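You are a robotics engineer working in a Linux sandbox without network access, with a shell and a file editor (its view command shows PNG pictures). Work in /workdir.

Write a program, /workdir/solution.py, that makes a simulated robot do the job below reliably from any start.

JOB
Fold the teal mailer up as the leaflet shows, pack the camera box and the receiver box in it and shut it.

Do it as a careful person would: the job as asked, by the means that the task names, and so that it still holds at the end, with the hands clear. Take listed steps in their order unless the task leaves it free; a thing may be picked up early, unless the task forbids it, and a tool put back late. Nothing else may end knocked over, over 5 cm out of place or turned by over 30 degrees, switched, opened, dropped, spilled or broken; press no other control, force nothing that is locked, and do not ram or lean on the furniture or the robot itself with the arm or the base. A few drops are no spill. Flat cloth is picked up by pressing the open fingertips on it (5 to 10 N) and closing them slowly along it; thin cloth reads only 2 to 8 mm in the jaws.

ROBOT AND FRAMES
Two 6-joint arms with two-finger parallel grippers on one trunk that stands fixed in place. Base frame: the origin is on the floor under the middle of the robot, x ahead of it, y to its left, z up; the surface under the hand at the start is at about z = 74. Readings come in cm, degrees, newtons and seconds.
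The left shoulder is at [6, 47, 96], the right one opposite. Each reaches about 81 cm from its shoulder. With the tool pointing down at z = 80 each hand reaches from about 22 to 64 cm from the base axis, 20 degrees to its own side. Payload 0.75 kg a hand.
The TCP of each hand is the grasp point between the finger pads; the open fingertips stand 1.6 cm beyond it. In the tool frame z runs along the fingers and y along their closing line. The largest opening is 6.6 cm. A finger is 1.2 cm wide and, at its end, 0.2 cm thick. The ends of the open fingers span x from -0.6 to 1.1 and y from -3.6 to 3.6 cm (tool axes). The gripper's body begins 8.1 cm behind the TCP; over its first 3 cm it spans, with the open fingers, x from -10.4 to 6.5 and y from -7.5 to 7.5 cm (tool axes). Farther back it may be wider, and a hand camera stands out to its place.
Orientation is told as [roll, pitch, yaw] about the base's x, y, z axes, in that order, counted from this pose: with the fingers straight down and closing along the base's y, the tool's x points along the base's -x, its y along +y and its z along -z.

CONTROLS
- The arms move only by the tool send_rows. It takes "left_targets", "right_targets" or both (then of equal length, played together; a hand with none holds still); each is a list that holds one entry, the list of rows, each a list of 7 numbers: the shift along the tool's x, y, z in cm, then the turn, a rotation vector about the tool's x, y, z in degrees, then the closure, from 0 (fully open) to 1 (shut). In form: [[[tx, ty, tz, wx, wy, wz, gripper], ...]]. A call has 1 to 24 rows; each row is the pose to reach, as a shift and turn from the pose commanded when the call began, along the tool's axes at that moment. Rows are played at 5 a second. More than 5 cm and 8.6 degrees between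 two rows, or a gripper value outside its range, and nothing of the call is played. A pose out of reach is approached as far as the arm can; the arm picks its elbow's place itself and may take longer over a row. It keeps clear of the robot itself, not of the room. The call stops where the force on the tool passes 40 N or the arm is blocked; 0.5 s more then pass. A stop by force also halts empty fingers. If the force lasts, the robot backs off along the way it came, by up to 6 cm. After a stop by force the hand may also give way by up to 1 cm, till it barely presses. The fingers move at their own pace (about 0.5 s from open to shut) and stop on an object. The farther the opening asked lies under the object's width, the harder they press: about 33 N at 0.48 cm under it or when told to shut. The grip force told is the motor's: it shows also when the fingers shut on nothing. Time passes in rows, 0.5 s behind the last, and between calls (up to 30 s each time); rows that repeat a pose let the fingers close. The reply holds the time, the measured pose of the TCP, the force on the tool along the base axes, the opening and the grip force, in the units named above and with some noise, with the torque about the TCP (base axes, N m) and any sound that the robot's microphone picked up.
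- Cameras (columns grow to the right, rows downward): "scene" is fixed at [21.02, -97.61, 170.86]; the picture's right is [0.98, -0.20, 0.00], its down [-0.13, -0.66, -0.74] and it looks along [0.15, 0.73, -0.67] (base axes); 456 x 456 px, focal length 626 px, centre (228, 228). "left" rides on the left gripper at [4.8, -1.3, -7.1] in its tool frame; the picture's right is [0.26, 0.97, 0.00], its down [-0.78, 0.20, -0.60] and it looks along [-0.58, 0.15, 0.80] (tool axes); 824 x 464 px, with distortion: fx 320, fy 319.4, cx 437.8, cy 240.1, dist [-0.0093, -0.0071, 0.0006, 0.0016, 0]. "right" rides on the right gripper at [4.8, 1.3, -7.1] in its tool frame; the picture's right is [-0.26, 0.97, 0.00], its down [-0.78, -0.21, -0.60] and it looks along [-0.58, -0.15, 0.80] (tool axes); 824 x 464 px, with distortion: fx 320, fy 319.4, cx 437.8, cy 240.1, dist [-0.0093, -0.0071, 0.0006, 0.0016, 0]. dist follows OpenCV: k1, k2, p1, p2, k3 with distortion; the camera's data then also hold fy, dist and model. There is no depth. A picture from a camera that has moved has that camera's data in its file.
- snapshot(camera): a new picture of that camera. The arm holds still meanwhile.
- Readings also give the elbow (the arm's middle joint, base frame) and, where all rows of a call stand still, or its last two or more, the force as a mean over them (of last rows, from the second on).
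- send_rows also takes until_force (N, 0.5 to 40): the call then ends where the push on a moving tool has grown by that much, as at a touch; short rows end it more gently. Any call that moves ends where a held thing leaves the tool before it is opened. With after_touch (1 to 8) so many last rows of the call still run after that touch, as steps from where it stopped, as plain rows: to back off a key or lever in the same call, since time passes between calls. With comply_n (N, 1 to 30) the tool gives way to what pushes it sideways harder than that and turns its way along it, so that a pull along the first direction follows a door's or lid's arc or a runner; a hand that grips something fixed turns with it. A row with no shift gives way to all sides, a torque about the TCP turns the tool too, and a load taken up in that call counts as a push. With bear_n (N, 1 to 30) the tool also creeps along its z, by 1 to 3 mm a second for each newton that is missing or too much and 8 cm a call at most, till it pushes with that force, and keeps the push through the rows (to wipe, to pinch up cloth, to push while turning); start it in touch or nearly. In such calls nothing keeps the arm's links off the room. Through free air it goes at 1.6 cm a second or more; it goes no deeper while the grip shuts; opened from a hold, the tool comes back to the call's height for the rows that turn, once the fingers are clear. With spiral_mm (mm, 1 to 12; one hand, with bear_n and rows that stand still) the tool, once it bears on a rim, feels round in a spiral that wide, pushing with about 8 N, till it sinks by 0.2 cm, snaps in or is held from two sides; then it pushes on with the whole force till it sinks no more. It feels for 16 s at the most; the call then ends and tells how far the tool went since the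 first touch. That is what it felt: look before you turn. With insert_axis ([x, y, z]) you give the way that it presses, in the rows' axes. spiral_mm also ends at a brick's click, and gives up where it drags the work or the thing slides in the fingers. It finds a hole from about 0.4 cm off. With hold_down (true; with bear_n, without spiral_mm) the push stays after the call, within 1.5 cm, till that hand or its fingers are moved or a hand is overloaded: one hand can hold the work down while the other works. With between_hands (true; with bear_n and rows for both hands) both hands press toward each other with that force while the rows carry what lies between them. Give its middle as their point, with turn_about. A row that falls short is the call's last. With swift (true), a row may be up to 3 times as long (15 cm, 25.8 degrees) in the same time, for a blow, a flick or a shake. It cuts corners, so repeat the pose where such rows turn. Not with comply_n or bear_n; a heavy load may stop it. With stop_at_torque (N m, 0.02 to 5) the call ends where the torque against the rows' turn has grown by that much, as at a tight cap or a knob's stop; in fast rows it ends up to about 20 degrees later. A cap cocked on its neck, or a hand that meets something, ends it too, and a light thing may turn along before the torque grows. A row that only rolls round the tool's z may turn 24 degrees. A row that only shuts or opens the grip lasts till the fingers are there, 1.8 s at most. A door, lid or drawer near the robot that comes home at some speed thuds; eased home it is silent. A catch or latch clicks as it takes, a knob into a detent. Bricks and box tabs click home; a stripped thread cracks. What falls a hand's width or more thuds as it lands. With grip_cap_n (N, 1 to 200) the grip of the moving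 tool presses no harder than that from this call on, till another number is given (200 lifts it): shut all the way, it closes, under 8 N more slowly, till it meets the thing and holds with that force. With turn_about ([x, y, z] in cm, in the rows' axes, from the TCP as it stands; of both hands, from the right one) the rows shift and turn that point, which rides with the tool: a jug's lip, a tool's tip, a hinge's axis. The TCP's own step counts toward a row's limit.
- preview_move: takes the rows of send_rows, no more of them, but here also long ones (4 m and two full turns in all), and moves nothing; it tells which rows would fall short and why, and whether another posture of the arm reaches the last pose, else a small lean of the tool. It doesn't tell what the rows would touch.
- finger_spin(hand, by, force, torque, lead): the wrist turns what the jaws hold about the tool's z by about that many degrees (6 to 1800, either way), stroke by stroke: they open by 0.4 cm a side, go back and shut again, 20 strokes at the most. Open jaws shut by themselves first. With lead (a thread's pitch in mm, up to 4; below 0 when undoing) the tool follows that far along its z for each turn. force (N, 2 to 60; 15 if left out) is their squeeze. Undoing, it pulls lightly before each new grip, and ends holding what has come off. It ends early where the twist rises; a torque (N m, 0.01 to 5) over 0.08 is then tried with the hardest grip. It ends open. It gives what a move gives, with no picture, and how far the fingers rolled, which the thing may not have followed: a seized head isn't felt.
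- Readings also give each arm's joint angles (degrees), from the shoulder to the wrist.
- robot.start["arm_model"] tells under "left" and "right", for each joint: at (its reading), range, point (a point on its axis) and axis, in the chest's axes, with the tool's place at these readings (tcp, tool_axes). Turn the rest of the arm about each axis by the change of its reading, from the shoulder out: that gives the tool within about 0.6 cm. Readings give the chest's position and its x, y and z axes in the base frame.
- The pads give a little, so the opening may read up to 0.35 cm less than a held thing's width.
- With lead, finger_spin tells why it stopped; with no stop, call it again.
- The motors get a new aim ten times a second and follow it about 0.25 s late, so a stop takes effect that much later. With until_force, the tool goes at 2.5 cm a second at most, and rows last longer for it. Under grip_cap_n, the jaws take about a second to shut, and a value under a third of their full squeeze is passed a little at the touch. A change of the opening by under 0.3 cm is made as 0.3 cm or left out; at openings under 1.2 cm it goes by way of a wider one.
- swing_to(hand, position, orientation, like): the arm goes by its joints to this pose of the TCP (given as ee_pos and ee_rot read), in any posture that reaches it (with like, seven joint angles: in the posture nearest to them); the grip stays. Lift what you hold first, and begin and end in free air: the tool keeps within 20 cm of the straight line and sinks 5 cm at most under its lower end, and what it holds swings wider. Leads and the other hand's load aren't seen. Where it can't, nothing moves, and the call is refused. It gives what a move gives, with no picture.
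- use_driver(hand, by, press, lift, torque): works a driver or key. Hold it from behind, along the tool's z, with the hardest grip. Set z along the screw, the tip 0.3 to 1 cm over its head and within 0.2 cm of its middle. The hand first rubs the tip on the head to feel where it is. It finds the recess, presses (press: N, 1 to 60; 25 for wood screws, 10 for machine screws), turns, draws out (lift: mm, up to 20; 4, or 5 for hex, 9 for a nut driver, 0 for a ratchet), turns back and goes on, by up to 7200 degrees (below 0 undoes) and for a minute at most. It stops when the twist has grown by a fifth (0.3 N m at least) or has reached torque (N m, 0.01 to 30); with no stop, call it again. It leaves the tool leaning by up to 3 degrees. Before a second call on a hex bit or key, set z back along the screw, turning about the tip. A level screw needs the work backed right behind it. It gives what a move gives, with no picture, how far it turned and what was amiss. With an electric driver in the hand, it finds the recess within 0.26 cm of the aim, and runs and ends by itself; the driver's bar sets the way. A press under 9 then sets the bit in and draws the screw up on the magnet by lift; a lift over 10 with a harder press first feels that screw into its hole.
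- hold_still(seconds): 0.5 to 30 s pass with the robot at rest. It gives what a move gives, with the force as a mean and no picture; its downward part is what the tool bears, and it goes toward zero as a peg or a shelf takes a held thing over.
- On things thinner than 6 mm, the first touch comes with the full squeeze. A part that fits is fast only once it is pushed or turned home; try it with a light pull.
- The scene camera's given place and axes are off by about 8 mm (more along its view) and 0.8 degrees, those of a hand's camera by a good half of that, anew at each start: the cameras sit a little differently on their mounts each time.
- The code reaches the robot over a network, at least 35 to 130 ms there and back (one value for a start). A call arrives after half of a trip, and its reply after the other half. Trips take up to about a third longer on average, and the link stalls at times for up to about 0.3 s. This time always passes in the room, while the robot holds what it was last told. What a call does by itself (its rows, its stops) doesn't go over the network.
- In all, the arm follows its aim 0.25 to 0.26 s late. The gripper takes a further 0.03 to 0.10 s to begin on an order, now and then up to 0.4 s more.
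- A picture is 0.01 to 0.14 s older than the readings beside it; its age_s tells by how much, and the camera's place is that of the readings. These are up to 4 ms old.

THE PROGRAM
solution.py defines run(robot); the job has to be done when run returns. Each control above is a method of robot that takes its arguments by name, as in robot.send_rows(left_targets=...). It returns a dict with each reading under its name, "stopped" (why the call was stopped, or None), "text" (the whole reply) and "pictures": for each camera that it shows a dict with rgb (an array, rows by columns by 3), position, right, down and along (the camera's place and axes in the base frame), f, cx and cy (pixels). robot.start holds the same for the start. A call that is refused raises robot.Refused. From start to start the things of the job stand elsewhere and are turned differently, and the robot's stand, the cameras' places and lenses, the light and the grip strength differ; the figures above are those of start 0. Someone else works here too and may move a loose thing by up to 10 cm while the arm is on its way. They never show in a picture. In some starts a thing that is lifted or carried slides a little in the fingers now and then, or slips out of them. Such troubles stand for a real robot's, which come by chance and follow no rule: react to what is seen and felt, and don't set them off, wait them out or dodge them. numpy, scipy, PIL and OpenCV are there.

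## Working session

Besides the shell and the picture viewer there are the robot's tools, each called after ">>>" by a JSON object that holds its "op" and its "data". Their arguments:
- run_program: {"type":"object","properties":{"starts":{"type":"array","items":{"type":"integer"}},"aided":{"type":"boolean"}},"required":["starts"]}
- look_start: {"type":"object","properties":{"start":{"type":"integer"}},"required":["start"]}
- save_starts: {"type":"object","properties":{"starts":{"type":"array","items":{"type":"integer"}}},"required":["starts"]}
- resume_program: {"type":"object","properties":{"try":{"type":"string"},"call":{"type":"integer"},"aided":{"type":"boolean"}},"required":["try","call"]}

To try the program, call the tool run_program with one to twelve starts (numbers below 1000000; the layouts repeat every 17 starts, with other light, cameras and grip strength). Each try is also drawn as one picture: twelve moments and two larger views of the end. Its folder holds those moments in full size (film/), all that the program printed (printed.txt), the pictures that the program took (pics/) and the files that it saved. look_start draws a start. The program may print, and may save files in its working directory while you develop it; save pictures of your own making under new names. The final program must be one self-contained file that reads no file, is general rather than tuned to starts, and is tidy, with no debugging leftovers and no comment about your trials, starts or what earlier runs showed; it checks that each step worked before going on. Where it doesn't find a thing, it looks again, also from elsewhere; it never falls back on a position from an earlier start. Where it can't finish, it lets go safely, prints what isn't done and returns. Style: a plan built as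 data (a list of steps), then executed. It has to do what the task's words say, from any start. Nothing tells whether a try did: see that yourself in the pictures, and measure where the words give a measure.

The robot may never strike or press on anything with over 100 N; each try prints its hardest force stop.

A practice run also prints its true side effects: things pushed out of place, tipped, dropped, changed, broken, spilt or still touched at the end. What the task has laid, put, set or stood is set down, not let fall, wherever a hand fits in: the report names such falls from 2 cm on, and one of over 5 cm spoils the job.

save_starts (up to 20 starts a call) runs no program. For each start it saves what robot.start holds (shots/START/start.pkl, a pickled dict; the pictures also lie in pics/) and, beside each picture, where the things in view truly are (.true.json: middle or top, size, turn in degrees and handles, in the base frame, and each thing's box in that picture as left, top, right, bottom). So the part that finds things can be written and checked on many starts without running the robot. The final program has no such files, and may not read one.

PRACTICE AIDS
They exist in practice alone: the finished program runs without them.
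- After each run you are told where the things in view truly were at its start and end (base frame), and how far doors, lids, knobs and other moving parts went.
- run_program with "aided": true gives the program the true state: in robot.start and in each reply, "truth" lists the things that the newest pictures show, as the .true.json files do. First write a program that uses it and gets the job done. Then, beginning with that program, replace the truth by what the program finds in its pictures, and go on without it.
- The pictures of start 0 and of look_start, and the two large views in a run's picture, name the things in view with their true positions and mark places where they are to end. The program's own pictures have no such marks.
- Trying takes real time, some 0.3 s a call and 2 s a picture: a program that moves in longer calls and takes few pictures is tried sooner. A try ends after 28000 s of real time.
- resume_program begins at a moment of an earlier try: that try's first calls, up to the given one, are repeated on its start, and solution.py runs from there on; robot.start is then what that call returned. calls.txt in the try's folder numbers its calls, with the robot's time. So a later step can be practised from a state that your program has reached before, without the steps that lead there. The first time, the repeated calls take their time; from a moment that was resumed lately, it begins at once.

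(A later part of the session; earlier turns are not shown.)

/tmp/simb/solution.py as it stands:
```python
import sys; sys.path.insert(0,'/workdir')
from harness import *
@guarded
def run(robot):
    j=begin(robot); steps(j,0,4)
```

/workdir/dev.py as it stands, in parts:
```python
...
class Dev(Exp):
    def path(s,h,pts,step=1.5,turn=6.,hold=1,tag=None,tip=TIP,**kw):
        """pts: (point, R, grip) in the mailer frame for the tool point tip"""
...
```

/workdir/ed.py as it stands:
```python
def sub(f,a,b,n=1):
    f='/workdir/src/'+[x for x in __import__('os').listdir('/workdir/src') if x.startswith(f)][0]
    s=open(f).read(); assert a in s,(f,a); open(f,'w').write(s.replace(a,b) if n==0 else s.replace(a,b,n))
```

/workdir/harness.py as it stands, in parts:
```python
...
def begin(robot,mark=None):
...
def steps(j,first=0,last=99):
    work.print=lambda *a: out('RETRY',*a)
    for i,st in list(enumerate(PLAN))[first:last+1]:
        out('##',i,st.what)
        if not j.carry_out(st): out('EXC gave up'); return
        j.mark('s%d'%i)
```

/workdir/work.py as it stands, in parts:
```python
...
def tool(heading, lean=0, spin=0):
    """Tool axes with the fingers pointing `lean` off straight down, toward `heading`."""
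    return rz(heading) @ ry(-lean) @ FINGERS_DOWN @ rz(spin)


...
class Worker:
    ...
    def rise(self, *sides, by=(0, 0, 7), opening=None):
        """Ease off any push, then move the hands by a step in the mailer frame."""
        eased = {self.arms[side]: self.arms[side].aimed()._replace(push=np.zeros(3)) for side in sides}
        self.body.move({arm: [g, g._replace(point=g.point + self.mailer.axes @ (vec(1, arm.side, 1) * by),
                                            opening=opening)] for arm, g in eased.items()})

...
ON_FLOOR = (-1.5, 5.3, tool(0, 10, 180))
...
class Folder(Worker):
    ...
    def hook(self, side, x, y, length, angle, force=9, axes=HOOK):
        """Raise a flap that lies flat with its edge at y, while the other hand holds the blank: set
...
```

```bash
cd /workdir; for d in runs/110_*; do echo "== $d"; awk '/^## 11/||/^## 12/{p=1} p&&/ (at|arc|off|under|lift|bend) [lr] /{print} / shut [lr] /{p=0}' $d/out.txt | grep -E 'arc|off|lift|bend' | awk '{s=""; for(i=1;i<=NF;i++) if($i ~ /^[LR][oti]=/) s=s" "$i; printf "%s%s |", $2, s} END{print ""}' | cut -c1-900; done
```

```text
== runs/110_start207
arc Lt=13 Li=40 |off Lt=-1 Li=15 |lift Lo=2 Lt=1 Li=17 |lift Lo=6 Lt=3 Li=20 |lift Lo=10 Lt=6 Li=26 |bend Lo=25 Lt=10 Li=33 |bend Lo=44 Lt=9 Li=30 |bend Lo=70 Lt=6 Li=24 |bend Lo=88 Lt=5 Li=22 |bend Lo=90 Lt=14 Li=34 |bend Lt=34 Li=37 |bend Lt=53 Li=35 |bend Lt=62 Li=32 |arc Rt=18 Ro=0 Ri=30 |off Rt=3 Ri=9 Lt=93 |lift Rt=5 Ro=2 Ri=11 |lift Rt=8 Ro=5 Ri=14 |lift Rt=11 Ro=10 Ri=18 |bend Rt=14 Ro=24 Ri=22 |bend Rt=13 Ro=44 Ri=20 |bend Rt=10 Ro=69 Ri=17 |bend Rt=9 Ro=88 Ri=15 |bend Rt=22 Ro=90 Ri=20 |bend Rt=55 |bend Rt=75 |bend Rt=80 |
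== runs/110_start213
arc Li=39 Lt=14 Lo=3 |off Li=15 Lt=0 Lo=0 |lift Li=16 Lt=1 Lo=2 |lift Li=20 Lt=3 Lo=6 |lift Li=24 Lt=6 Lo=11 |bend Li=29 Lt=9 Lo=25 |bend Lo=44 |bend Li=22 Lt=6 Lo=70 |bend Li=20 Lt=4 Lo=89 |bend Li=32 Lt=15 Lo=91 |bend Li=33 Lt=40 |bend Li=31 Lt=63 |bend Li=29 Lt=72 |arc Rt=15 Ri=37 |off Rt=-2 Ri=13 |lift Ro=3 Rt=2 Ri=16 |lift Ro=6 Rt=4 Ri=20 |lift Ro=11 Rt=6 Ri=24 |bend Ro=27 Rt=9 Ri=28 |bend Ro=46 Rt=8 Ri=26 |bend Ro=71 Rt=6 Ri=21 |bend Ro=89 Rt=5 Ri=20 |bend Ro=90 Rt=16 Ri=29 |bend Rt=46 Ri=30 |bend Rt=64 Ri=29 |bend Rt=69 Ri=28 |
== runs/110_start215
arc Lo=0 Lt=14 Li=37 |off Lt=-1 Li=13 |lift Lo=3 Lt=1 Li=15 |lift Lo=6 Lt=3 Li=19 |lift Lo=11 Lt=6 Li=24 |bend Lo=25 Lt=9 Li=27 |bend Lo=46 Lt=8 Li=26 |bend Lo=70 Lt=6 Li=22 |bend Lo=88 Lt=5 Li=20 |bend Lo=90 Lt=14 Li=28 |bend Lt=40 Li=30 |bend Lt=61 Li=29 |bend Lt=65 Li=28 |arc Rt=15 Ri=35 |off Rt=0 Ri=12 |lift Ro=2 Rt=2 Ri=13 |lift Ro=6 Rt=5 Ri=17 |lift Ro=11 Rt=8 Ri=21 |bend Ro=26 Rt=10 Ri=25 |bend Ro=46 Rt=9 Ri=23 |bend Ro=69 Rt=7 Ri=20 |bend Ro=89 Rt=6 Ri=18 |bend Ro=90 Rt=16 Ri=25 |bend Rt=42 Ri=27 |bend Rt=62 |bend Rt=69 Ri=25 |
== runs/110_start225
arc Lt=15 Li=36 |off Lt=-2 Li=12 |lift Lt=1 Lo=2 Li=14 |lift Lt=3 Lo=6 Li=18 |lift Lt=6 Lo=11 Li=23 |bend Lt=9 Lo=25 Li=27 |bend Lt=8 Lo=44 Li=26 |bend Lt=6 Lo=70 Li=20 |bend Lt=4 Lo=89 Li=18 |bend Lt=15 Lo=90 Li=26 |bend Lt=46 Li=28 |bend Lt=64 Li=27 |bend Lt=69 |arc Rt=7 Ri=-1 |arc Rt=31 Ro=4 Ri=15 |off Rt=11 Ro=0 Ri=2 |lift Rt=13 Ro=2 Ri=3 |lift Rt=16 Ro=6 Ri=5 |lift Rt=21 Ro=11 Ri=7 |bend Rt=23 Ro=28 Ri=8 |bend Rt=22 Ro=46 |bend Rt=19 Ro=70 Ri=6 |bend Rt=18 Ro=88 Ri=5 |bend Rt=30 Ro=90 Ri=8 |bend Rt=57 Ri=10 |bend Rt=75 Ri=9 |bend Rt=84 |
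== runs/110_start234
arc Li=37 Lt=14 Lo=2 |off Li=14 Lt=0 Lo=0 |lift Li=15 Lt=1 Lo=2 |lift Li=19 Lt=3 Lo=6 |lift Li=23 Lt=6 Lo=10 |bend Li=29 Lt=9 Lo=24 |bend Li=27 Lt=8 Lo=44 |bend Li=21 Lt=5 Lo=70 |bend Li=19 Lt=4 Lo=89 |bend Li=24 Lt=12 Lo=92 |bend Li=28 Lt=48 |bend Li=27 Lt=65 |bend Li=26 Lt=74 Lo=91 |arc Rt=18 Ri=31 |off Rt=3 Ri=9 |lift Ro=1 Rt=5 Ri=11 |lift Ro=3 Rt=9 Ri=17 |lift Ro=9 Rt=11 Ri=20 |bend Ro=25 Rt=14 Ri=23 |bend Ro=43 Rt=13 Ri=22 |bend Ro=68 Rt=10 Ri=17 |bend Ro=86 Rt=9 Ri=15 |bend Ro=90 Rt=17 Ri=19 |bend Rt=40 Ri=21 |bend Rt=69 |bend Rt=78 Ri=20 |
== runs/110_start235
arc Li=36 Lt=17 Lo=2 |off Li=13 Lt=3 Lo=0 |lift Lt=4 Lo=1 |lift Li=17 Lt=6 Lo=5 |lift Li=21 Lt=9 Lo=10 |bend Li=28 Lt=14 Lo=22 |bend Li=26 Lt=13 Lo=42 |bend Li=20 Lt=9 Lo=68 |bend Li=19 Lt=8 Lo=87 |bend Li=23 Lt=14 Lo=90 |bend Li=29 Lt=35 |bend Li=28 Lt=59 |bend Li=26 Lt=69 |arc Rt=14 Ri=42 |off Rt=-1 Ri=16 |lift Ro=2 Rt=1 Ri=17 |lift Ro=6 Rt=3 Ri=22 |lift Ro=11 Rt=6 Ri=26 |bend Ro=20 Rt=13 Ri=38 |bend Ro=25 Rt=20 Ri=59 |bend Ro=6 Ri=39 |bend |bend |bend |bend |bend |
== runs/110_start236
arc Li=37 Lt=14 |off Li=13 Lt=-1 |lift Li=16 Lt=1 Lo=3 |lift Li=19 Lt=4 Lo=7 |lift Li=24 Lt=6 Lo=11 |bend Li=29 Lt=10 Lo=25 |bend Li=28 Lt=9 Lo=44 |bend Li=22 Lt=6 Lo=70 |bend Li=20 Lt=5 Lo=89 |bend Li=28 Lt=13 Lo=91 |bend Li=32 Lt=39 |bend Li=30 Lt=63 |bend Li=28 Lt=68 |arc |arc Rt=11 Ri=43 |off Rt=-1 Ri=17 |lift Ro=1 Rt=2 Ri=20 |lift Ro=4 Rt=4 Ri=24 |lift Ro=11 Rt=6 Ri=28 |bend Ro=22 Rt=11 Ri=37 |bend Ro=45 Rt=9 Ri=34 |bend Ro=71 Rt=6 Ri=28 |bend Ro=89 Rt=5 Ri=26 |bend Ro=90 Rt=14 Ri=39 |bend Rt=32 Ri=43 |bend Rt=54 Ri=41 |bend Rt=58 Ri=38 |
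== runs/110_start237
arc Li=36 Lt=15 |off Li=12 Lt=-2 |lift Li=14 Lt=1 Lo=3 |lift Li=18 Lt=4 Lo=6 |lift Li=23 Lt=6 Lo=11 |bend Li=27 Lt=9 Lo=26 |bend Li=25 Lt=8 Lo=44 |bend Li=20 Lt=6 Lo=70 |bend Li=18 Lt=4 Lo=89 |bend Li=24 Lt=13 Lo=91 |bend Li=27 Lt=40 |bend Lt=64 |bend Li=25 Lt=73 |arc Rt=19 Ri=34 |off Rt=5 Ri=13 |lift Ro=2 Rt=6 Ri=14 |lift Ro=6 Rt=8 Ri=17 |lift Ro=11 Rt=11 Ri=21 |bend Ro=25 Rt=15 Ri=27 |bend Ro=47 Rt=13 Ri=24 |bend Ro=72 Rt=10 Ri=19 |bend Ro=90 |bend Rt=20 Ri=28 |bend Rt=42 Ri=30 |bend Rt=64 Ri=28 |bend Rt=72 Ri=26 |
== runs/110_start245
arc Lt=13 Li=40 |off Lt=-1 Li=15 |lift Lt=1 Lo=2 Li=17 |lift Lt=3 Lo=6 Li=20 |lift Lt=6 Lo=11 Li=25 |bend Lt=10 Lo=25 Li=32 |bend Lt=8 Lo=46 Li=28 |bend Lt=6 Lo=70 Li=23 |bend Lt=5 Lo=90 Li=21 |bend Lt=14 Lo=91 Li=31 |bend Lt=42 Li=34 |bend Lt=62 Li=32 |bend Lt=66 Li=30 |arc Rt=14 Ri=36 |off Rt=-1 Ri=13 |lift Rt=1 Ri=15 Ro=2 |lift Rt=3 Ri=19 Ro=6 |lift Rt=6 Ri=24 Ro=10 |bend Rt=9 Ri=29 Ro=25 |bend Ri=27 Ro=44 |bend Rt=5 Ri=21 Ro=70 |bend Rt=4 Ri=20 Ro=88 |bend Rt=17 Ri=30 Ro=90 |bend Rt=45 |bend Rt=66 Ri=29 |bend Rt=74 Ri=28 |
== runs/110_start248
arc Li=40 Lt=13 Ro=0 |off Li=15 Lt=-1 |lift Li=17 Lt=1 Lo=2 |lift Li=21 Lt=3 Lo=6 |lift Li=26 Lt=6 Lo=10 |bend Li=34 Lt=10 Lo=24 |bend Li=30 Lt=8 Lo=46 |bend Li=24 Lt=6 Lo=71 |bend Li=22 Lt=4 Lo=90 |bend Li=33 Lt=13 Lo=92 |bend Li=37 Lt=34 |bend Li=35 Lt=53 |bend Li=32 Lt=62 Lo=91 |arc Rt=13 Ri=36 |off Rt=-1 Ri=13 |lift Ro=3 Rt=1 Ri=15 |lift Ro=6 Rt=4 Ri=19 |lift Ro=11 Rt=6 Ri=23 |bend Ro=25 Rt=9 Ri=28 |bend Ro=45 Ri=27 |bend Ro=70 Rt=6 Ri=21 |bend Ro=90 Rt=4 Ri=19 |bend Rt=16 Ri=28 |bend Rt=45 Ri=29 |bend Rt=68 Ri=27 |bend Rt=73 Ri=26 |
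== runs/110_start257
arc Lt=14 Li=37 |off Lt=-2 Li=13 |lift Lo=2 Lt=1 Li=15 |lift Lo=6 Lt=4 Li=19 |lift Lo=10 Lt=6 Li=23 |bend Lo=25 Lt=10 Li=30 |bend Lo=44 Lt=9 Li=28 |bend Lo=69 Lt=5 Li=21 |bend Lo=88 Li=19 |bend Lo=92 Lt=11 Li=24 |bend Lt=38 Li=29 |bend Lt=64 Li=28 |bend Lt=71 Li=26 |arc Ri=44 Rt=14 Li=91 |off Ri=18 Rt=0 |lift Ri=19 Rt=1 Ro=2 |lift Ri=23 Rt=3 Ro=6 |lift Ri=28 Rt=6 Ro=10 |bend Ri=38 Rt=11 Ro=21 |bend Rt=10 Ro=42 |bend Ri=29 Rt=6 Ro=69 |bend Ri=26 Rt=5 Ro=88 |bend Ri=36 Rt=11 Ro=90 |bend Ri=43 Rt=28 |bend Ri=41 Rt=54 |bend Ri=38 Rt=60 |
== runs/110_start28
arc Lt=14 Li=38 |off Lt=-1 Li=14 |lift Lo=2 Lt=1 Li=15 |lift Lo=6 Lt=3 Li=19 |lift Lo=11 Lt=6 Li=24 |bend Lo=26 Lt=8 Li=27 |bend Lo=46 Lt=7 Li=26 |bend Lo=70 Lt=6 Li=22 |bend Lo=89 Lt=5 Li=20 |bend Lo=90 Lt=16 Li=31 |bend Lt=41 Li=32 |bend Lt=62 Li=31 |bend Lt=69 Li=29 |arc Rt=14 Ri=39 |off Rt=-1 Ri=14 |lift Ro=2 Rt=1 Ri=16 |lift Ro=6 Rt=4 Ri=20 |lift Ro=11 Rt=6 Ri=24 |bend Ro=26 Rt=8 Ri=28 |bend Ro=47 |bend Ro=70 Rt=6 Ri=23 |bend Ro=90 Rt=4 Ri=21 |bend Rt=14 Ri=32 |bend Rt=35 Ri=34 |bend Rt=57 Ri=33 |bend Rt=63 Ri=31 |
```

```bash
cd /workdir; cat src/h_plan.py; cat src/d_job.py
```

```text
# ----------------------------------------------------------------------------------- the plan

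ATTEMPTS = 3


class Job(Closer):

    def lies_at(self, place):
        return np.abs((self.mailer.place - place) / (1.5, 1.5, 6)).max() < 1

    def lay(self, place):
        for _ in range(2):
            if not self.lies_at(place):
                self.slide(place)
                self.inspect()
        if not self.lies_at(place):
            raise Trouble("the mailer did not slide to its place")

    def raise_wall(self, wall):
        self.fold_wall(LEFT, wall)
        ears = {(wall + " ear", side): range(-40, 40, 5) for side in self.arms}
        self.inspect({wall: range(0, 110, 5), **ears})
        if self.mailer.folds[wall] < 60:
            raise Trouble("the %s wall did not stay up" % wall)
        self.mailer.folds[wall] = {"back": 82, "front": 90}[wall]

    def fold_ears(self, side):
        self.mailer.folds.update(front=88, back=82)
        self.hold(-side, *ON_FLAP, 12, OPEN)
        self.square_ear(side, "front", 143)
        self.rest(side)
        self.push_ear(side)
        self.square_ear(side, "back")
        self.rest(side)
        self.rise(-side, by=(0, 0, 10))
        self.rest(-side)
        self.inspect()

    def close_side(self, side):
        flat = self.mailer.folds["outer", side] < 20
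        if not self.is_locked(side):
            if not self.lies_at((37.5, 0, 0)):
                self.place_tray((37.5, 0, 0))
            self.hold(-side, *ON_FLOOR)
            if flat:
                self.roll_wall(side)
                self.reach_over(side)
                self.rise(side, by=(0, 9, 3))
                self.back_up(side)
            else:
                self.back_up(side)
                self.go(side, behind_wall(9.4, 4.4, down=6), step=0.4, dwell=1)
                self.reach_over(side)
            self.lock_wall(side)
        if not self.is_locked(side):
            raise Trouble("the side wall's tabs did not click")
        self.mailer.folds.update({(name, side): 90 for name in SIDE_WALL + EARS}, front=90, back=90)
        self.inspect()

    def place_tray(self, place):
        self.shift_tray(place)
        self.inspect()
        if not self.lies_at(place):
            raise Trouble("the tray did not come to its place")

    def fold_wings(self):
        self.enter_wings()
        self.inspect()
        self.confirm("the wings did not stay in the tray")

    def shut_lid(self):
        if self.mailer.folds["lid"] < 30:
            self.fold_wings()
        if self.mailer.folds["lid"] < 82:
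            self.hold_ridge(LEFT)
            self.crease_tuck(RIGHT)
            self.rise(RIGHT, by=(-2, 8, 6))
            self.body.sweep({self.arms[RIGHT]: LOOK}, OPEN)
            self.mailer.folds.update(lid=44, tuck=56)
            self.look(RIGHT)
            self.enter_tuck(RIGHT)
        self.mailer.folds.update(lid=90, tuck=90)
        self.inspect()
        self.confirm("the lid did not stay shut")

    def carry_out(self, step):
        """Try a step until it has worked; after a failed attempt, let go and look again."""
        for attempt in range(ATTEMPTS):
            try:
                if attempt and self.scene_error is not None:
                    self.mailer.folds.update({name: min(self.mailer.folds[name], most)
                                              for name, most in step.loose.items()})
                    self.inspect({name: range(0, 91, 15) for name in step.loose})
                step.action(self, *step.arguments)
                return True
            except Trouble as trouble:
                print("Trouble at '%s': %s." % (step.what, trouble))
                self.let_go()
        return False


# A step: what it does, the method that does it, and the panels that a failed attempt leaves loose,
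# each with the angle that it most likely springs back to.
Step = namedtuple("Step", "what action arguments loose", defaults=((), {}))
LOOSE_WALL = {side: {("outer", side): 50, ("top", side): 45, ("inner", side): 45} for side in (LEFT, RIGHT)}
LOOSE_LID = {"lid": 43, "tuck": 60, ("wing", LEFT): 88, ("wing", RIGHT): 88}
PLAN = [
    Step("find the flat mailer", Job.survey),
    Step("set the camera box aside", Job.park, ["camera box"]),
    Step("set the receiver box aside", Job.park, ["receiver box"]),
    Step("look at the mailer", Job.inspect),
    Step("lay the mailer square", Job.lay, [(30, 0, 0)]),
    Step("fold the back wall up", Job.raise_wall, ["back"]),
    Step("slide the mailer out", Job.lay, [(41, 0, 0)]),
    Step("fold the front wall up", Job.raise_wall, ["front"]),
    Step("slide the mailer back", Job.lay, [(37.5, 0, 0)]),
    Step("fold the left ears in", Job.fold_ears, [LEFT]),
    Step("fold the right ears in", Job.fold_ears, [RIGHT]),
    Step("roll the left wall over its ears", Job.close_side, [LEFT], LOOSE_WALL[LEFT]),
    Step("roll the right wall over its ears", Job.close_side, [RIGHT], LOOSE_WALL[RIGHT]),
    Step("set the tray square", Job.place_tray, [(40, 0, 0)]),
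    Step("pack the camera box", Job.pack, ["camera box"]),
    Step("pack the receiver box", Job.pack, ["receiver box"]),
    Step("look at the tray", Job.inspect),
    Step("fold the lid's wings in", Job.fold_wings, [], LOOSE_LID),
    Step("fold the tuck flap in and shut the lid", Job.shut_lid, [], LOOSE_LID),
]


def run(robot):
    job = Job(robot)
    for index, step in enumerate(PLAN):
        if not job.carry_out(step):
            print("Not done: %s." % "; ".join(left.what for left in PLAN[index:]))
            return
    print("The mailer is folded, packed and shut.")


# ------------------------------------------------------------------------- moving and looking

REST = vec(25, -30, 122, 0, 88, 0)
LOOK = vec(48, -10, 105, 0, 68, 0)
SURVEY = [vec(21, 26, 95, 21, 61, -116), vec(17, 16, 130, 80, 63, -43), vec(57, -10, 135, -50, 40, -12),
          vec(62, 44, 57, -11, 84, 33), vec(69, 27, 81, -15, 57, 113), vec(46, 5, 113, 2, 66, -29)]


def goal(point, axes, opening=None, tip=TIP, push=(0, 0, 0)):
    return Goal(np.array(point, float), axes, opening, np.array(tip, float), np.array(push, float))


def lowest_tip(axes, y=0.0):
    """The end of the fingertip at `y` on the closing line that touches the table first."""
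    return TIP + vec(-0.5 * np.clip(axes[2, 0] / 0.05, -1, 1), y, 0)


class Worker:
    """Moves and looks.  Goals are written for the left hand in the mailer frame, and are
    mirrored for the right hand."""

    def __init__(self, robot):
        self.robot, self.body = robot, Body(robot)
        self.arms = self.body.arms
        self.mailer = self.scene_error = None
        self.gains = {name: white_balance(picture) for name, picture in robot.start["pictures"].items()}

    def placed(self, side, local):
        mirror, axes = np.diag([1.0, side, 1.0]), self.mailer.axes
        return Goal(self.mailer.to_base(mirror @ local.point), axes @ mirror @ local.axes @ mirror,
                    local.opening, mirror @ local.tip, axes @ mirror @ local.push)

    def both(self, plans, **options):
        self.body.move({self.arms[side]: [self.placed(side, g) for g in goals] for side, goals in plans.items()},
                       **options)

    def go(self, side, *goals, **options):
        self.both({side: goals}, **options)

    def tip_at(self, side, tip=TIP):
        mirror = vec(1, side, 1)
        return mirror * self.mailer.from_base(self.arms[side].at(mirror * tip))

    def approach(self, goals, above=6.0):
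        """Bring each hand in `goals` through free air over its goal, and down to it exactly."""
        targets = {self.arms[side]: self.placed(side, local) for side, local in goals.items()}
        opening = next(iter(goals.values())).opening
        self.body.sweep({arm: arm.solve(g.point + above * EZ - g.axes @ g.tip, g.axes)
                         for arm, g in targets.items()}, opening)
        self.body.move({arm: [g] for arm, g in targets.items()}, dwell=1)
        self.body.settle(*targets)

    def rise(self, *sides, by=(0, 0, 7), opening=None):
        """Ease off any push, then move the hands by a step in the mailer frame."""
        eased = {self.arms[side]: self.arms[side].aimed()._replace(push=np.zeros(3)) for side in sides}
        self.body.move({arm: [g, g._replace(point=g.point + self.mailer.axes @ (vec(1, arm.side, 1) * by),
                                            opening=opening)] for arm, g in eased.items()})

    def rest(self, *sides):
        self.body.sweep({self.arms[side]: REST for side in sides or self.arms})

    def hand_view(self, side):
        arm = self.arms[side]
        return View(self.robot.snapshot(camera=arm.name)["pictures"][arm.name], arm, self.gains[arm.name])

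    def scene_view(self):
        view = View(self.robot.snapshot(camera="scene")["pictures"]["scene"], gains=self.gains["scene"])
        if self.scene_error is not None:
            view.origin, view.axes = view.moved(self.scene_error)
        return view

    def let_go(self):
        """Set down or release whatever the hands hold, and draw them back into free air."""
        for arm in self.arms.values():
            if arm.width > 3 and arm.grip > 12:
                with suppress(Trouble):
                    held = arm.aimed()
                    self.body.move({arm: [held._replace(point=vec(*held.point[:2], TABLE + 0.5))]}, until_force=15)
        for arm in self.arms.values():
            opening = OPEN if arm.width > 2 else 2 if arm.width > THINNEST else 0
            now = goal(arm.at(), arm.aimed().axes, opening)
            back = now.point - 5 * now.axes[:, 2]
            for point in (now.point, back, vec(*back[:2], max(back[2], TABLE + 14))):
                with suppress(Trouble):
                    self.body.move({arm: [now._replace(point=point)]}, dwell=2)
            self.body.anchor(arm)

    def look(self, *sides, unsure=()):
        """Update the mailer's state from the hand cameras, as the hands stand."""
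        self.robot.hold_still(seconds=0.5)
        self.views = [self.hand_view(side) for side in sides or self.arms]
        mailer = self.mailer
        for _ in range(3 if unsure else 1):
            mailer, support = track(self.views, mailer, unsure)
        if support < 70 * len(self.views):
            mailer, support = track(self.views + [self.scene_view()], self.mailer, unsure, steps=(6, 4, 2, 1, 0.5))
        if support >= 70 * len(self.views):
            self.mailer = mailer
        return support

    def inspect(self, unsure=()):
        """Draw both hands back and look at the mailer from either side."""
        for joints in (LOOK, REST):
            self.body.sweep({arm: joints for arm in self.arms.values()}, OPEN)
            if self.look(unsure=unsure) >= 140:
                return
        raise Trouble("the mailer does not look as it should")

    def confirm(self, complaint):
        """Make sure that the last look showed nothing of the mailer where it should not be."""
        if max(stray_share(view, self.mailer) for view in self.views) > 0.04:
            raise Trouble(complaint)

    def survey(self):
        """Find the flat blank, and use it as the target to calibrate arms and cameras."""
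        for arm in self.arms.values():
            self.body.anchor(arm)
        self.rest()
        self.scene_error = None
        place, share = find_blank(self.scene_view())
        self.mailer, shots = Mailer(place), {}
        for side, arm in self.arms.items():
            shots[arm] = []
            for joints in SURVEY:
                self.body.sweep({arm: joints}, OPEN)
                self.robot.hold_still(seconds=0.5)
                view = self.hand_view(side)
                rough = Mailer(find_blank(view, place, 6, 10)[0])
                shots[arm].append((view, locate_camera(view, rough)[1]))
            self.rest(side)
        scene = self.scene_view()
        if np.abs((find_blank(scene)[0] - place) / (1, 1, 4)).max() > 1:
            raise Trouble("the mailer moved while the cameras were being calibrated")
        error = calibrate(shots, self.mailer)
        self.note("cal %.2f share %.2f %s" % (error, share, [[0 if m is None else len(m.owners) for _, m in own] for own in shots.values()]))
        if error > 1.5 or min(sum(matches is not None for _, matches in own) for own in shots.values()) < 3:
            raise Trouble("the pictures of the flat mailer do not agree")
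        self.scene_error = locate_camera(scene, self.mailer)[0]
```

```bash
cd /workdir; cat harness.py | head -120; cat solution.py; cat build.py; cat o.sh sm.sh
```

```text
import pickle,sys,os,time,warnings,traceback
warnings.simplefilter('ignore')
import work
from work import *
np.set_printoptions(precision=2,suppress=True,linewidth=200)
Top=[c for c in vars(work).values() if isinstance(c,type) and issubclass(c,Worker)][-1]
def out(*a):
    with open('out.txt','a') as f: print(*a,file=f)
SH={'left outer wall':'Lo','left wall top':'Lt','left inner wall':'Li','right outer wall':'Ro','right wall top':'Rt','right inner wall':'Ri','left front ear':'LFe','right front ear':'RFe','left back ear':'LBe','right back ear':'RBe','front wall':'F','back wall':'B','lid':'Lid','tuck flap':'T','left lid wing':'Lw','right lid wing':'Rw'}
KEY={'F':'front','B':'back','Lid':'lid','T':'tuck'}
for p,s in (('L',1),('R',-1)): KEY.update({p+k:(n,s) for k,n in dict(o='outer',t='top',i='inner',Fe='front ear',Be='back ear',w='wing').items()})
SHORT={v:k for k,v in KEY.items()}
KNOWN={'stops so far','stopped','text','clock','chest position','chest axes','truth','pictures'}|{h+'_'+k for h in ('left','right') for k in ('ee_pos','ee_rot','force','mean force','torque','gripper_width','finger_force','joint angles','elbow')}
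class Proxy:
    def __init__(s,r): s.r=r; s.start=r.start; s.Refused=r.Refused; s.n=0; s.A={}; s.m=None; s.things={}; s.fresh=set(); s.see(r.start); s.job=None
    def see(s,r):
        s.clock=r.get('clock',getattr(s,'clock',0)); s.fresh=set()
        for t in r.get('truth',[]):
            if t['name']=='teal mailer': s.m=t
            elif 'now' in t: s.A[SH[t['name'][12:]]]=t['now']; s.fresh.add(SH[t['name'][12:]])
            else:
                o=s.things.get(t['name']); s.things[t['name']]=t
                if o and 'centre' in t and np.linalg.norm(np.subtract(t['centre'],o['centre']))>1 and 'box' in t['name']: out('   moved',s.n,t['name'],t['centre'],t.get('yaw'),t.get('tilt'))
        if s.m:
            M=Mailer((*s.m['centre'][:2],s.m['yaw']+90)); T={SH[t['name'][12:]]:t for t in r.get('truth',[]) if 'now' in t}
            for w,e,C in (('B',1,('Lid','LBe','RBe')),('F',-1,('LFe','RFe'))):
                E=[]
                for c in C:
                    if w in s.fresh or c not in T or (E and 'Lid' in T and w=='B'): continue
                    p=M.from_base(T[c]['centre']); a=T[c]['now']
                    own=np.degrees(np.arctan2(5.5*sin(a),6.3+5.5*cos(a)) if c=='Lid' else np.arctan2(2.47*sin(a),3.06))
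                    E.append(np.degrees(np.arctan2(p[2]-.15,e*p[0]-5.65))-own)
                if E and abs(np.mean(E)-s.A.get(w,0))>2.5 and s.m['tilt']<1: s.A[w]=round(float(np.mean(E)),1)
    def __getattr__(s,k):
        def f(**kw):
            r=getattr(s.r,k)(**kw); s.n+=1; s.see(r)
            if k!="preview_move":
              for kk,v in r.items():
                if kk not in KNOWN and 'allow a turn' not in kk and v: out('   NOTE',s.n,kk,':',str(v)[:100])
            if r.get('stopped'): out('   STOP',s.n,r['stopped'])
            if k=='send_rows' and s.job:
                with open('log.pkl','ab') as f: pickle.dump(dict(n=s.n,clock=s.clock,A=dict(s.A),m=s.m,arms={a.name:(a.aim,a.slack,a.trim,a.push,np.delete(r[a.name+'_joint angles'],2),r[a.name+'_force'],a.name+'_targets' in kw) for a in s.job.arms.values()}),f)
            return r
        return f
class Dev(Top):
    last={}
    def note(s,tag,side=None,tip=None):
        p=s.robot; t=''
        if side:
            a=s.arms[side]; r=s.body.reply; M=vec(1,side,1); tip=TIP if tip is None else tip
            t='%s tip%s e%s F%s w%.2f/%.0f'%(a.name[0],np.round(s.tip_at(side,tip),1),np.round(M*(s.mailer.axes.T@(a.at()-a.aimed().point)),1),np.round(M*(s.mailer.axes.T@r[a.name+'_force'])).astype(int),r[a.name+'_gripper_width'],r[a.name+'_finger_force'])
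        now={k:round(v) for k,v in p.A.items()}
        if p.m: now['M']=(*p.m['centre'],p.m['yaw']+90,p.m['tilt'])
        out(p.n,tag,t,' '.join('%s=%s'%(k,str(v).replace(' ','')) for k,v in now.items() if v!=s.last.get(k,0))); s.last=now
    def truth(s):
        """aided: take the mailer's state from the truth"""
        p=s.robot
        if p.m is None: return
        new=vec(*p.m['centre'][:2],p.m['yaw']+90)
        if not hasattr(s,'dtruth'): s.dtruth=s.mailer.place-new
        if np.abs((new+s.dtruth-s.mailer.place)/[1,1,5]).max()>.12: s.mailer.place=new+s.dtruth
        for k,v in p.A.items(): s.mailer.folds[KEY[k]]=v
    def look(s,*sides,**k):
        before=Mailer(s.mailer.place,s.mailer.folds); t=time.process_time(); n=super().look(*sides,**k); p=s.robot
        pickle.dump(dict(mailer=before,k=k,A=dict(p.A),m=p.m,views=[(v.rgb.astype(np.uint8),v.lens,v.distortion,v.origin,v.axes) for v in s.views]),open('look_%d.pkl'%p.n,'wb'))
        tr='' if not p.m else np.round(s.mailer.place-vec(*p.m['centre'][:2],p.m['yaw']+90),1)
        out(p.n,'look',np.round(s.mailer.place,1),'d',tr,'n',n,'s',np.round([stray_share(v,s.mailer) for v in s.views],2),' '.join('%s=%.0f/%.0f'%(SHORT[k],v,p.A.get(SHORT[k],-99)) for k,v in s.mailer.folds.items() if v),'%.1fs'%(time.process_time()-t))
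        return n
    def mark(s,name):
        s.views=None
        p=s.robot; s.robot=s.body.robot=None
        pickle.dump((s.__dict__,p.n,p.A,p.m,p.things),open('mark_%s.pkl'%name,'wb')); s.robot=s.body.robot=p
        out('MARK',name,'call',p.n,'t=%.0f'%p.clock,' '.join('%s=%.0f'%(k,p.A[k]) for k in SH.values() if abs(p.A.get(k,0))>=1.5))
def begin(robot,mark=None):
    p=Proxy(robot)
    if mark and (robot.start.get('clock',0)>1 or type(robot).__name__=='Fake'):
        run,name=mark.split(':'); j=Dev.__new__(Dev)
        j.__dict__,p.n,p.A,p.m,p.things=pickle.load(open('/workdir/runs/%s/mark_%s.pkl'%(run,name),'rb'))
        j.__dict__.setdefault('gains',dict(left=1,right=1,scene=1)); j.__dict__.setdefault('clicks_before',{}); j.robot=j.body.robot=p; j.resumed=True; j.body.take(j.body.reply)
    else: j=Dev(p); j.resumed=False
    p.job=j
    if type(robot).__name__=='Fake': robot.attach(j)
    return j
def guarded(f):
    def run(robot):
        try: f(robot)
        except Exception as e:
            if type(robot).__name__=='Fake': raise
            out('EXC',repr(e)[:300],[(x.name,x.lineno) for x in traceback.extract_tb(e.__traceback__)][1:])
    return run
def readlog(f):
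    L=[]
    with open(f,'rb') as h:
        while True:
            try: L.append(pickle.load(h))
            except EOFError: return L
def steps(j,first=0,last=99):
    work.print=lambda *a: out('RETRY',*a)
    for i,st in list(enumerate(PLAN))[first:last+1]:
        out('##',i,st.what)
        if not j.carry_out(st): out('EXC gave up'); return
        j.mark('s%d'%i)
import sys; sys.path.insert(0,'/workdir')
from harness import *
@guarded
def run(robot):
    j=begin(robot); steps(j)
import glob,re,sys
src=''.join(open(f).read() for f in sorted(glob.glob('/workdir/src/*.py')))
open('/workdir/work.py','w').write(src)
fin=src.replace('\n    def note(self, *a):\n        pass\n','')
fin=re.sub(r'(?m)^ *self\.note\(.*\n','',fin)
assert 'note' not in fin
open('/workdir/final.py','w').write(fin)
compile(fin,'final','exec')
#!/bin/bash
d=$(ls -d /workdir/runs/* | tail -${2:-1} | head -1); echo $d; cat $d/out.txt | sed 's/\[ */[/g; s/  */ /g' | ${1:-cat}
#!/bin/bash
# summary of the last N runs: marks, looks, stops
for d in $(ls -d /workdir/runs/* | tail -${1:-1}); do echo "=== $d"; grep -E "${2:-MARK|EXC|STOP|look|RETRY}" $d/out.txt | sed 's/\[ */[/g; s/  */ /g' | cut -c1-${3:-200}; done
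```

```bash
cd /workdir; cat src/a_base.py
```

```text
"""Fold the teal mailer, pack the camera box and the receiver box in it and shut it.

Lengths are in cm, angles in degrees, forces in newtons.  The mailer frame has its origin on the
table under the middle of the mailer's floor, X toward the lid, Y to the left and Z up.
"""
from collections import namedtuple
from contextlib import suppress

import cv2
import numpy as np
from scipy import ndimage
from scipy.spatial.transform import Rotation

TABLE = 74.0
LEFT, RIGHT = 1, -1
EX, EY, EZ = np.eye(3)


class Trouble(Exception):
    """A move or a look did not go as planned."""


class LostHold(Trouble):
    """The robot stopped because what was between the fingers left them."""


# ---------------------------------------------------------------------------------- geometry

def turn(vector):
    return Rotation.from_rotvec(vector, degrees=True).as_matrix()


def turn_vector(matrix):
    return Rotation.from_matrix(matrix).as_rotvec(degrees=True)


def axis_turn(axis, angle):
    c, s = np.cos(np.radians(angle)), np.sin(np.radians(angle))
    i, j = (axis + 1) % 3, (axis + 2) % 3
    matrix = np.eye(3)
    matrix[i, i], matrix[i, j], matrix[j, i], matrix[j, j] = c, -s, s, c
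    return matrix


def rx(angle):
    return axis_turn(0, angle)


def ry(angle):
    return axis_turn(1, angle)


def rz(angle):
    return axis_turn(2, angle)


def cos(angle):
    return np.cos(np.radians(angle))


def sin(angle):
    return np.sin(np.radians(angle))


def bearing(vector):
    return np.degrees(np.arctan2(vector[1], vector[0]))


def wrap(angle, period=360):
    return (angle + period / 2) % period - period / 2


def vec(*values):
    return np.array(values, float)


def between(table, key):
    """The values of a table of {key: values}, interpolated at this key."""
    return np.array([np.interp(key, list(table), column) for column in zip(*table.values())])


def robust_fit(residuals, x, mean, spread, scale, rounds=4):
    """Gauss-Newton with Cauchy weights and a Gaussian prior; returns the fit and its spread."""
    x, prior = np.array(x, float), np.diag(1 / np.asarray(spread, float) ** 2)
    for _ in range(rounds):
        r = residuals(x)
        jacobian = np.array([(residuals(x + d) - r) / 0.01 for d in 0.01 * np.eye(len(x))]).T
        weighted = jacobian / (scale ** 2 + r ** 2)[:, None]
        normal = weighted.T @ jacobian + prior
        x -= np.linalg.solve(normal, weighted.T @ r + prior @ (x - mean))
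    return x, np.sqrt(np.diag(np.linalg.inv(normal)))


# -------------------------------------------------------------------------------------- arms

FINGERS_DOWN = np.diag([-1.0, 1.0, -1.0])
FLANGE = np.array([[0.0, 0.0, 1.0], [0.0, 1.0, 0.0], [-1.0, 0.0, 0.0]])
UPPER_ARM, ELBOW_OFFSET, FOREARM, HAND = 30.594, 11.31, 30.0, 20.0
JOINT_RANGE = np.array([[-175, 175], [-104, 70], [2, 178], [-175, 175], [-105, 126], [-175, 175]])
JOINT_STIFFNESS = vec(66, 210, 210, 40, 150, 10)      # N m per radian
OPEN = 6.6
THINNEST = 0.08                                       # the least opening that reads with card in the jaws
TIP = vec(0.22, 0, 1.57)                              # between the fingertips, in the tool frame

# A goal for a hand: the tool's point `tip` goes to `point`, with these axes and this opening,
# while the hand pushes with the force `push`.
Goal = namedtuple("Goal", "point axes opening tip push", defaults=(None, TIP, np.zeros(3)))


def tool(heading, lean=0, spin=0):
    """Tool axes with the fingers pointing `lean` off straight down, toward `heading`."""
    return rz(heading) @ ry(-lean) @ FINGERS_DOWN @ rz(spin)


class Arm:
    """Kinematics of one arm, with its calibration and a model of its soft, sticky joints."""

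    def __init__(self, side, start):
        self.side, self.name = side, "left" if side == LEFT else "right"
        self.shoulder = np.array(start["chest position"], float) + vec(6, 47 * side, 0)
        axes = Rotation.from_euler("xyz", start[self.name + "_ee_rot"], degrees=True).as_matrix() @ FINGERS_DOWN
        camera = start["pictures"][self.name]
        self.mount = (axes.T @ np.subtract(camera["position"], start[self.name + "_ee_pos"]),
                      axes.T @ np.array([camera["right"], camera["down"], camera["along"]], float).T)
        self.offsets, self.shift, self.tool_shift = np.zeros(6), np.zeros(3), np.zeros(3)
        self.camera_error = np.zeros(6)
        self.trim, self.slack = np.zeros(6), np.zeros(6)
        self.opening, self.push = OPEN, np.zeros(3)
        self.joints = self.rounding = self.width = self.grip = self.aim = self.command = None

    def chain(self, q):
        """Points on the six joint axes, their directions, and the pose of the tool."""
        waist = rz(-self.side * q[0])
        elbow = self.shoulder + waist @ ry(q[1] + ELBOW_OFFSET) @ EZ * UPPER_ARM
        forearm = waist @ ry(q[1] + q[2] - 90)
        wrist = elbow + forearm[:, 0] * FOREARM
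        rolled = forearm @ rx(-self.side * q[3])
        axes = rolled @ ry(q[4]) @ rx(-self.side * q[5]) @ FLANGE
        points = np.array([self.shoulder, self.shoulder, elbow, wrist, wrist, wrist])
        directions = np.array([-self.side * EZ, waist[:, 1], waist[:, 1], -self.side * forearm[:, 0],
                               rolled[:, 1], -self.side * axes[:, 2]])
        return points, directions, (wrist + HAND * axes[:, 2], axes)

    def read_pose(self, q):
        """The tool's pose as the robot reckons it from its joints."""
        return self.chain(q)[2]

    def true_pose(self, q):
        point, axes = self.read_pose(q + self.offsets)
        return point + self.shift + axes @ self.tool_shift, axes

    def true_mount(self):
        return self.mount[0] + self.camera_error[:3], turn(self.camera_error[3:]) @ self.mount[1]

    def camera_pose(self, q):
        (point, axes), (offset, facing) = self.true_pose(q), self.true_mount()
        return point + axes @ offset, axes @ facing

    def solve(self, point, axes):
        """The joint readings that truly put the tool at this pose."""
        return self.invert(point - self.shift - axes @ self.tool_shift, axes) - self.offsets

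    def invert(self, point, axes):
        """The inverse of read_pose, for the posture with the elbow up and the wrist bent down."""
        reach = point - HAND * axes[:, 2] - self.shoulder
        length = np.linalg.norm(reach)
        if length > UPPER_ARM + FOREARM - 0.6:
            raise Trouble("a pose is out of the %s arm's reach" % self.name)
        lift = np.arccos((UPPER_ARM ** 2 + length ** 2 - FOREARM ** 2) / (2 * UPPER_ARM * length))
        bend = np.arccos((UPPER_ARM ** 2 + FOREARM ** 2 - length ** 2) / (2 * UPPER_ARM * FOREARM))
        q1 = np.degrees(np.arccos(reach[2] / length) - lift) - ELBOW_OFFSET
        q2 = 180 - np.degrees(bend) + ELBOW_OFFSET
        wrist = (rz(bearing(reach)) @ ry(q1 + q2 - 90)).T @ axes @ FLANGE.T
        u, v, w = Rotation.from_matrix(wrist).as_euler("XYX", degrees=True)
        return vec(-self.side * bearing(reach), q1, q2, -self.side * u, v, -self.side * w)

    def command_for(self, q, push):
        """The pose to command so that the joints come to q against sag, friction and the push."""
        points, directions, (point, axes) = self.chain(q)
        lever = np.cross(point - 10 * axes[:, 2] - points, -EZ)
        weight = (lever * directions).sum(1)
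        sag = vec(0, 0.025, 0.004, 0, 0, 0) * weight
        friction = vec(0.13, 0.08, 0.33, 0.17, 0.18, 0.05) + vec(0, 0.014, 0, 0, 0, 0) * abs(weight)
        torque = (np.cross(point + TIP[2] * axes[:, 2] - points, push) * directions).sum(1) / 100
        self.slack = np.clip(self.slack + (q - self.aim) / 0.15, -1, 1)
        self.aim, self.push = q, push
        lead = np.degrees(torque / JOINT_STIFFNESS) + friction * self.slack - sag + self.trim
        return self.read_pose(q + lead)

    def at(self, tip=TIP):
        """Where a point of the tool truly is."""
        point, axes = self.true_pose(self.joints)
        return point + self.rounding + axes @ tip

    def aimed(self, tip=TIP):
        """The goal that the hand was last sent to."""
        point, axes = self.true_pose(self.aim)
        return Goal(point + axes @ tip, axes, self.opening, tip, self.push)


class Body:
    """Both arms: turns goals in the base frame into rows and plays them."""
    clicks = 0

    def __init__(self, robot):
        self.robot = robot
        self.arms = {side: Arm(side, robot.start) for side in (LEFT, RIGHT)}
        self.take(robot.start)
        self.restart()

    def take(self, reply):
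        self.reply = reply
        self.clicks += str(reply.get("heard")).count("click")
        for arm in self.arms.values():
            arm.joints = np.delete(np.array(reply[arm.name + "_joint angles"], float), 2)
            arm.rounding = reply[arm.name + "_ee_pos"] - arm.read_pose(arm.joints)[0]
            arm.width, arm.grip = reply[arm.name + "_gripper_width"], reply[arm.name + "_finger_force"]

    def restart(self):
        """Go on from where the arms are, as the robot does after a stop."""
        for arm in self.arms.values():
            arm.aim, arm.push, arm.trim = arm.joints, np.zeros(3), np.zeros(6)
            arm.command = arm.read_pose(arm.joints)

    def anchor(self, arm):
        """Give the hand an absolute command, so that the commanded pose is known exactly."""
        arm.command = point, axes = arm.command_for(arm.aim, np.zeros(3))
        angles = Rotation.from_matrix(axes @ FINGERS_DOWN).as_euler("xyz", degrees=True)
        try:
            self.take(self.robot.swing_to(hand=arm.name, position=point.tolist(), orientation=angles.tolist(),
                                          like=np.insert(arm.aim, 2, 0).tolist()))
        except self.robot.Refused:
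            self.restart()

    def play(self, paths, **options):
        """Play equally long lists of (joints, opening, push), one for each moving arm."""
        for first in range(0, len(next(iter(paths.values()))), 24):
            targets = {}
            for arm, path in paths.items():
                origin, axes = arm.command
                rows = []
                for q, arm.opening, push in path[first:first + 24]:
                    arm.command = arm.command_for(q, push)
                    rows.append([*(axes.T @ (arm.command[0] - origin)).tolist(),
                                 *turn_vector(axes.T @ arm.command[1]).tolist(),
                                 float(np.clip(1 - arm.opening / OPEN, 0, 1))])
                targets[arm.name + "_targets"] = [rows]
            try:
                self.take(self.robot.send_rows(**targets, **options))
            except self.robot.Refused as refusal:
                self.restart()
                raise Trouble("a move was refused: %s" % refusal)
            short = (key for key, value in self.reply.items() if "out of reach" in key and value)
            reason = self.reply["stopped"] or next(short, None)
            if reason:
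                self.restart()
                raise (LostHold if "left the tool" in reason else Trouble)("a move was cut short: %s" % reason)

    @staticmethod
    def trace(arm, goals, step, swing):
        """Rows that lead the tool through the goals in straight lines."""
        q, opening, push, path = arm.aim, arm.opening, arm.push, []
        for goal in goals:
            point, axes = arm.true_pose(q)
            point = point + axes @ goal.tip
            twist = turn_vector(axes.T @ goal.axes)
            width = opening if goal.opening is None else goal.opening
            count = 1 + int(max(np.linalg.norm(goal.point - point) / step, np.linalg.norm(twist) / swing,
                                np.linalg.norm(goal.push - push) / 4) - 1e-3)
            for k in np.arange(1, count + 1) / count:
                turned = axes @ turn(k * twist)
                q = arm.solve(point + k * (goal.point - point) - turned @ goal.tip, turned)
                path.append((q, opening + k * (width - opening), push + k * (goal.push - push)))
            opening, push = width, goal.push
        return path

    def move(self, plans, step=2.0, swing=5.0, dwell=0, **options):
        """Lead each arm in `plans` through its list of goals."""
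        paths = {arm: self.trace(arm, goals, step, swing) for arm, goals in plans.items()}
        count = max(map(len, paths.values())) + dwell
        self.play({arm: path + path[-1:] * (count - len(path)) for arm, path in paths.items()}, **options)

    def sweep(self, targets, opening=None):
        """Take each arm to its target joints along a straight line in joint space."""
        def rows_needed(arm, q):
            poses = [arm.read_pose(arm.aim + k * (q - arm.aim)) for k in np.linspace(0, 1, 9)]
            return max(max(np.linalg.norm(b[0] - a[0]) / 3.2, np.linalg.norm(turn_vector(a[1].T @ b[1])) / 6.5)
                       for a, b in zip(poses, poses[1:])) * 8

        for arm in targets:
            arm.trim = np.zeros(6)
        count = 1 + int(max(rows_needed(arm, q) for arm, q in targets.items()))
        self.play({arm: [(arm.aim + k / count * (q - arm.aim), arm.opening if opening is None else opening,
                          np.zeros(3)) for k in range(1, count + 1)] for arm, q in targets.items()})

    def settle(self, *arms, within=0.12):
        """Trim away what is left between aim and reading; for hands in free air only."""
        for _ in range(3):
            off = [arm for arm in arms if np.linalg.norm(arm.at() - arm.aimed().point) > within]
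            if not off:
                break
            for arm in off:
                lack = arm.aim - arm.joints
                way = np.where(np.abs(lack) > 0.08, np.sign(lack), arm.slack)
                arm.trim, arm.slack = np.clip(arm.trim + 0.9 * lack * (way == arm.slack), -1, 1), way
            self.play({arm: [(arm.aim, arm.opening, arm.push)] for arm in off})
        for arm in arms:
            arm.trim = np.zeros(6)
```

```bash
cd /workdir; cp -r src old/src_110; python3 - <<'E'
from ed import sub
sub('e','''        for _ in range(3):
            caught = self.hook(side, ON_FLOOR[0], 22.43, 6.8, 54, 10, tool(-90, 10, 90)) > 0.05
            self.rise(side, by=(0, 3, 0))
            if caught:
                break
''','''        raised = self.mailer.folds["top", side] + self.mailer.folds["inner", side] > 20
        for _ in range(3):
            if not raised:
                raised = self.hook(side, ON_FLOOR[0], 22.43, 6.8, HOOKA, 10, tool(-90, 10, 90)) > 0.05
                self.rise(side, by=(0, 3, 0))
''')
sub('e','''((21.2, 1.8), (20.4, 3.1), (19.2, 4.4)):''','''((21.2, 1.8), (20.4, 3.1), (19.2, 4.2), (17.6, 3.1)):''')
sub('e','''(((30, 8, 20, 3.2), 2), ((50, 5, 18, 2.3), 2), ((72, 3, 16, 1.6), 3),''','''(((30, 5, 18, 2), 2), ((50, 5, 18, 1.7), 2), ((72, 3, 16, 1.5), 3),''')
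sub('e','''HOOK = tool(''','''HOOKA = 54
HOOK = tool(''')
E
python3 build.py; cat > solution.py <<'E'
import sys; sys.path.insert(0,'/workdir')
from harness import *
@guarded
def run(robot):
    work.HOOKA=68
    j=begin(robot,'103_start31:s11'); steps(j,12,12)
E
```

```text
(no output)
```

>>> {"op": "resume_program", "data": {"try": "103_start31", "call": 317, "aided": true}}

```text
start 31: the program ran to its end; ended at 833 s after 76 calls; force stops 0; side effects: none; picture: runs/111_start31/film.png
truly, at the start (base frame, cm): teal mailer middle [31.6, 2.2, 74.1], turned -128.0 degrees; camera box middle [36.0, 37.3, 75.0], turned 158.0 degrees; teal mailer inside top [31.9, 1.9, 74.3], turned -128.0 degrees; receiver box middle [36.6, -32.0, 74.9], turned -101.0 degrees; teal mailer left front ear middle [31.9, 16.6, 74.1], turned to -0.0 degrees (shut 90.0, open 0.0); teal mailer right back ear middle [31.4, -12.2, 74.1], turned to 0.0 degrees (shut 90.0, open 0.0); teal mailer left wall top middle [41.5, 14.8, 74.1], turned to 0.0 degrees (shut 90.0, open 0.0); teal mailer left inner wall middle [43.6, 17.5, 74.1], turned to 0.0 degrees (shut 90.0, open 0.0); teal mailer left outer wall middle [39.3, 12.0, 74.1], turned to -0.0 degrees (shut 90.0, open 0.0); teal mailer right lid wing middle [38.9, -16.9, 74.1], turned to 0.0 degrees (shut 90.0, open 0.0); teal mailer back wall middle [38.6, -3.2, 74.1], turned to -0.0 degrees (shut 90.0, open 0.0); teal mailer right outer wall middle [23.9, -7.7, 74.1], turned to -0.0 degrees (shut 90.0, open 0.0); teal mailer right wall top middle [21.8, -10.4, 74.1], turned to 0.0 degrees (shut 90.0, open 0.0); teal mailer lid middle [45.4, -8.6, 74.1], turned to -0.0 degrees (shut 90.0, open 0.0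); teal mailer right inner wall middle [19.7, -13.1, 74.1], turned to 0.0 degrees (shut 90.0, open 0.0); teal mailer left back ear middle [45.5, 5.9, 74.1], turned to 0.0 degrees (shut 90.0, open 0.0)
truly, at the end (base frame, cm): teal mailer middle [37.8, -0.4, 74.1], turned -86.0 degrees; teal mailer inside top [38.2, -0.4, 74.3], turned -86.0 degrees; receiver box middle [36.0, -43.0, 74.9], turned 180.0 degrees; teal mailer left lid wing middle [43.0, 10.5, 86.0], turned to 0.0 degrees (shut 90.0, open 0.0); teal mailer right lid wing middle [44.3, -10.5, 86.0], turned to 0.1 degrees (shut 90.0, open 0.0); teal mailer tuck flap middle [43.8, 0.0, 94.2], turned to -0.0 degrees (shut 90.0, open 0.0); teal mailer left wall top middle [37.2, 8.6, 80.5], turned to 90.3 degrees (shut 90.0, open 0.0); teal mailer right wall top middle [38.4, -9.4, 80.4], turned to 93.0 degrees (shut 90.0, open 0.0); teal mailer left outer wall middle [37.2, 8.9, 77.3], turned to 89.6 degrees (shut 90.0, open 0.0); teal mailer right outer wall middle [38.4, -9.7, 77.3], turned to 89.6 degrees (shut 90.0, open 0.0); teal mailer lid middle [43.6, 0.0, 85.9], turned to -0.2 degrees (shut 90.0, open 0.0); teal mailer right inner wall middle [38.3, -9.0, 77.3], turned to 86.3 degrees (shut 90.0, open 0.0); teal mailer left inner wall middle [37.3, 8.2, 77.3], turned to 89.0 degrees (shut 90.0, open 0.0); teal mailer right back ear middle [41.5, -9.2, 77.2], turned to 89.5 degrees (shut 90.0, open 0.0); teal mailer front wall middle [32.1, -0.8, 77.3], turned to 89.5 degrees (shut 90.0, open 0.0); teal mailer back wall middle [43.5, 0.0, 77.3], turned to 89.2 degrees (shut 90.0, open 0.0)
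truly, parts that move: teal mailer left front ear turns from 90 (shut) to 0 (open) degrees: -0 at the start, -0 to 89.5 on the way, 89.5 at the end; teal mailer right back ear turns from 90 (shut) to 0 (open) degrees: 0 at the start, 0 to 90.1 on the way, 89.5 at the end; teal mailer left wall top turns from 90 (shut) to 0 (open) degrees: 0 at the start, 0 to 90.5 on the way, 90.3 at the end; teal mailer left inner wall turns from 90 (shut) to 0 (open) degrees: 0 at the start, 0 to 89 on the way, 89 at the end; teal mailer left outer wall turns from 90 (shut) to 0 (open) degrees: -0 at the start, -0 to 89.6 on the way, 89.6 at the end; teal mailer right lid wing turns from 90 (shut) to 0 (open) degrees: 0 at the start, 0 to 0.1 on the way, 0.1 at the end; teal mailer back wall turns from 90 (shut) to 0 (open) degrees: -0 at the start, -0 to 89.2 on the way, 89.2 at the end; teal mailer right outer wall turns from 90 (shut) to 0 (open) degrees: -0 at the start, -0 to 90.4 on the way, 89.6 at the end
```

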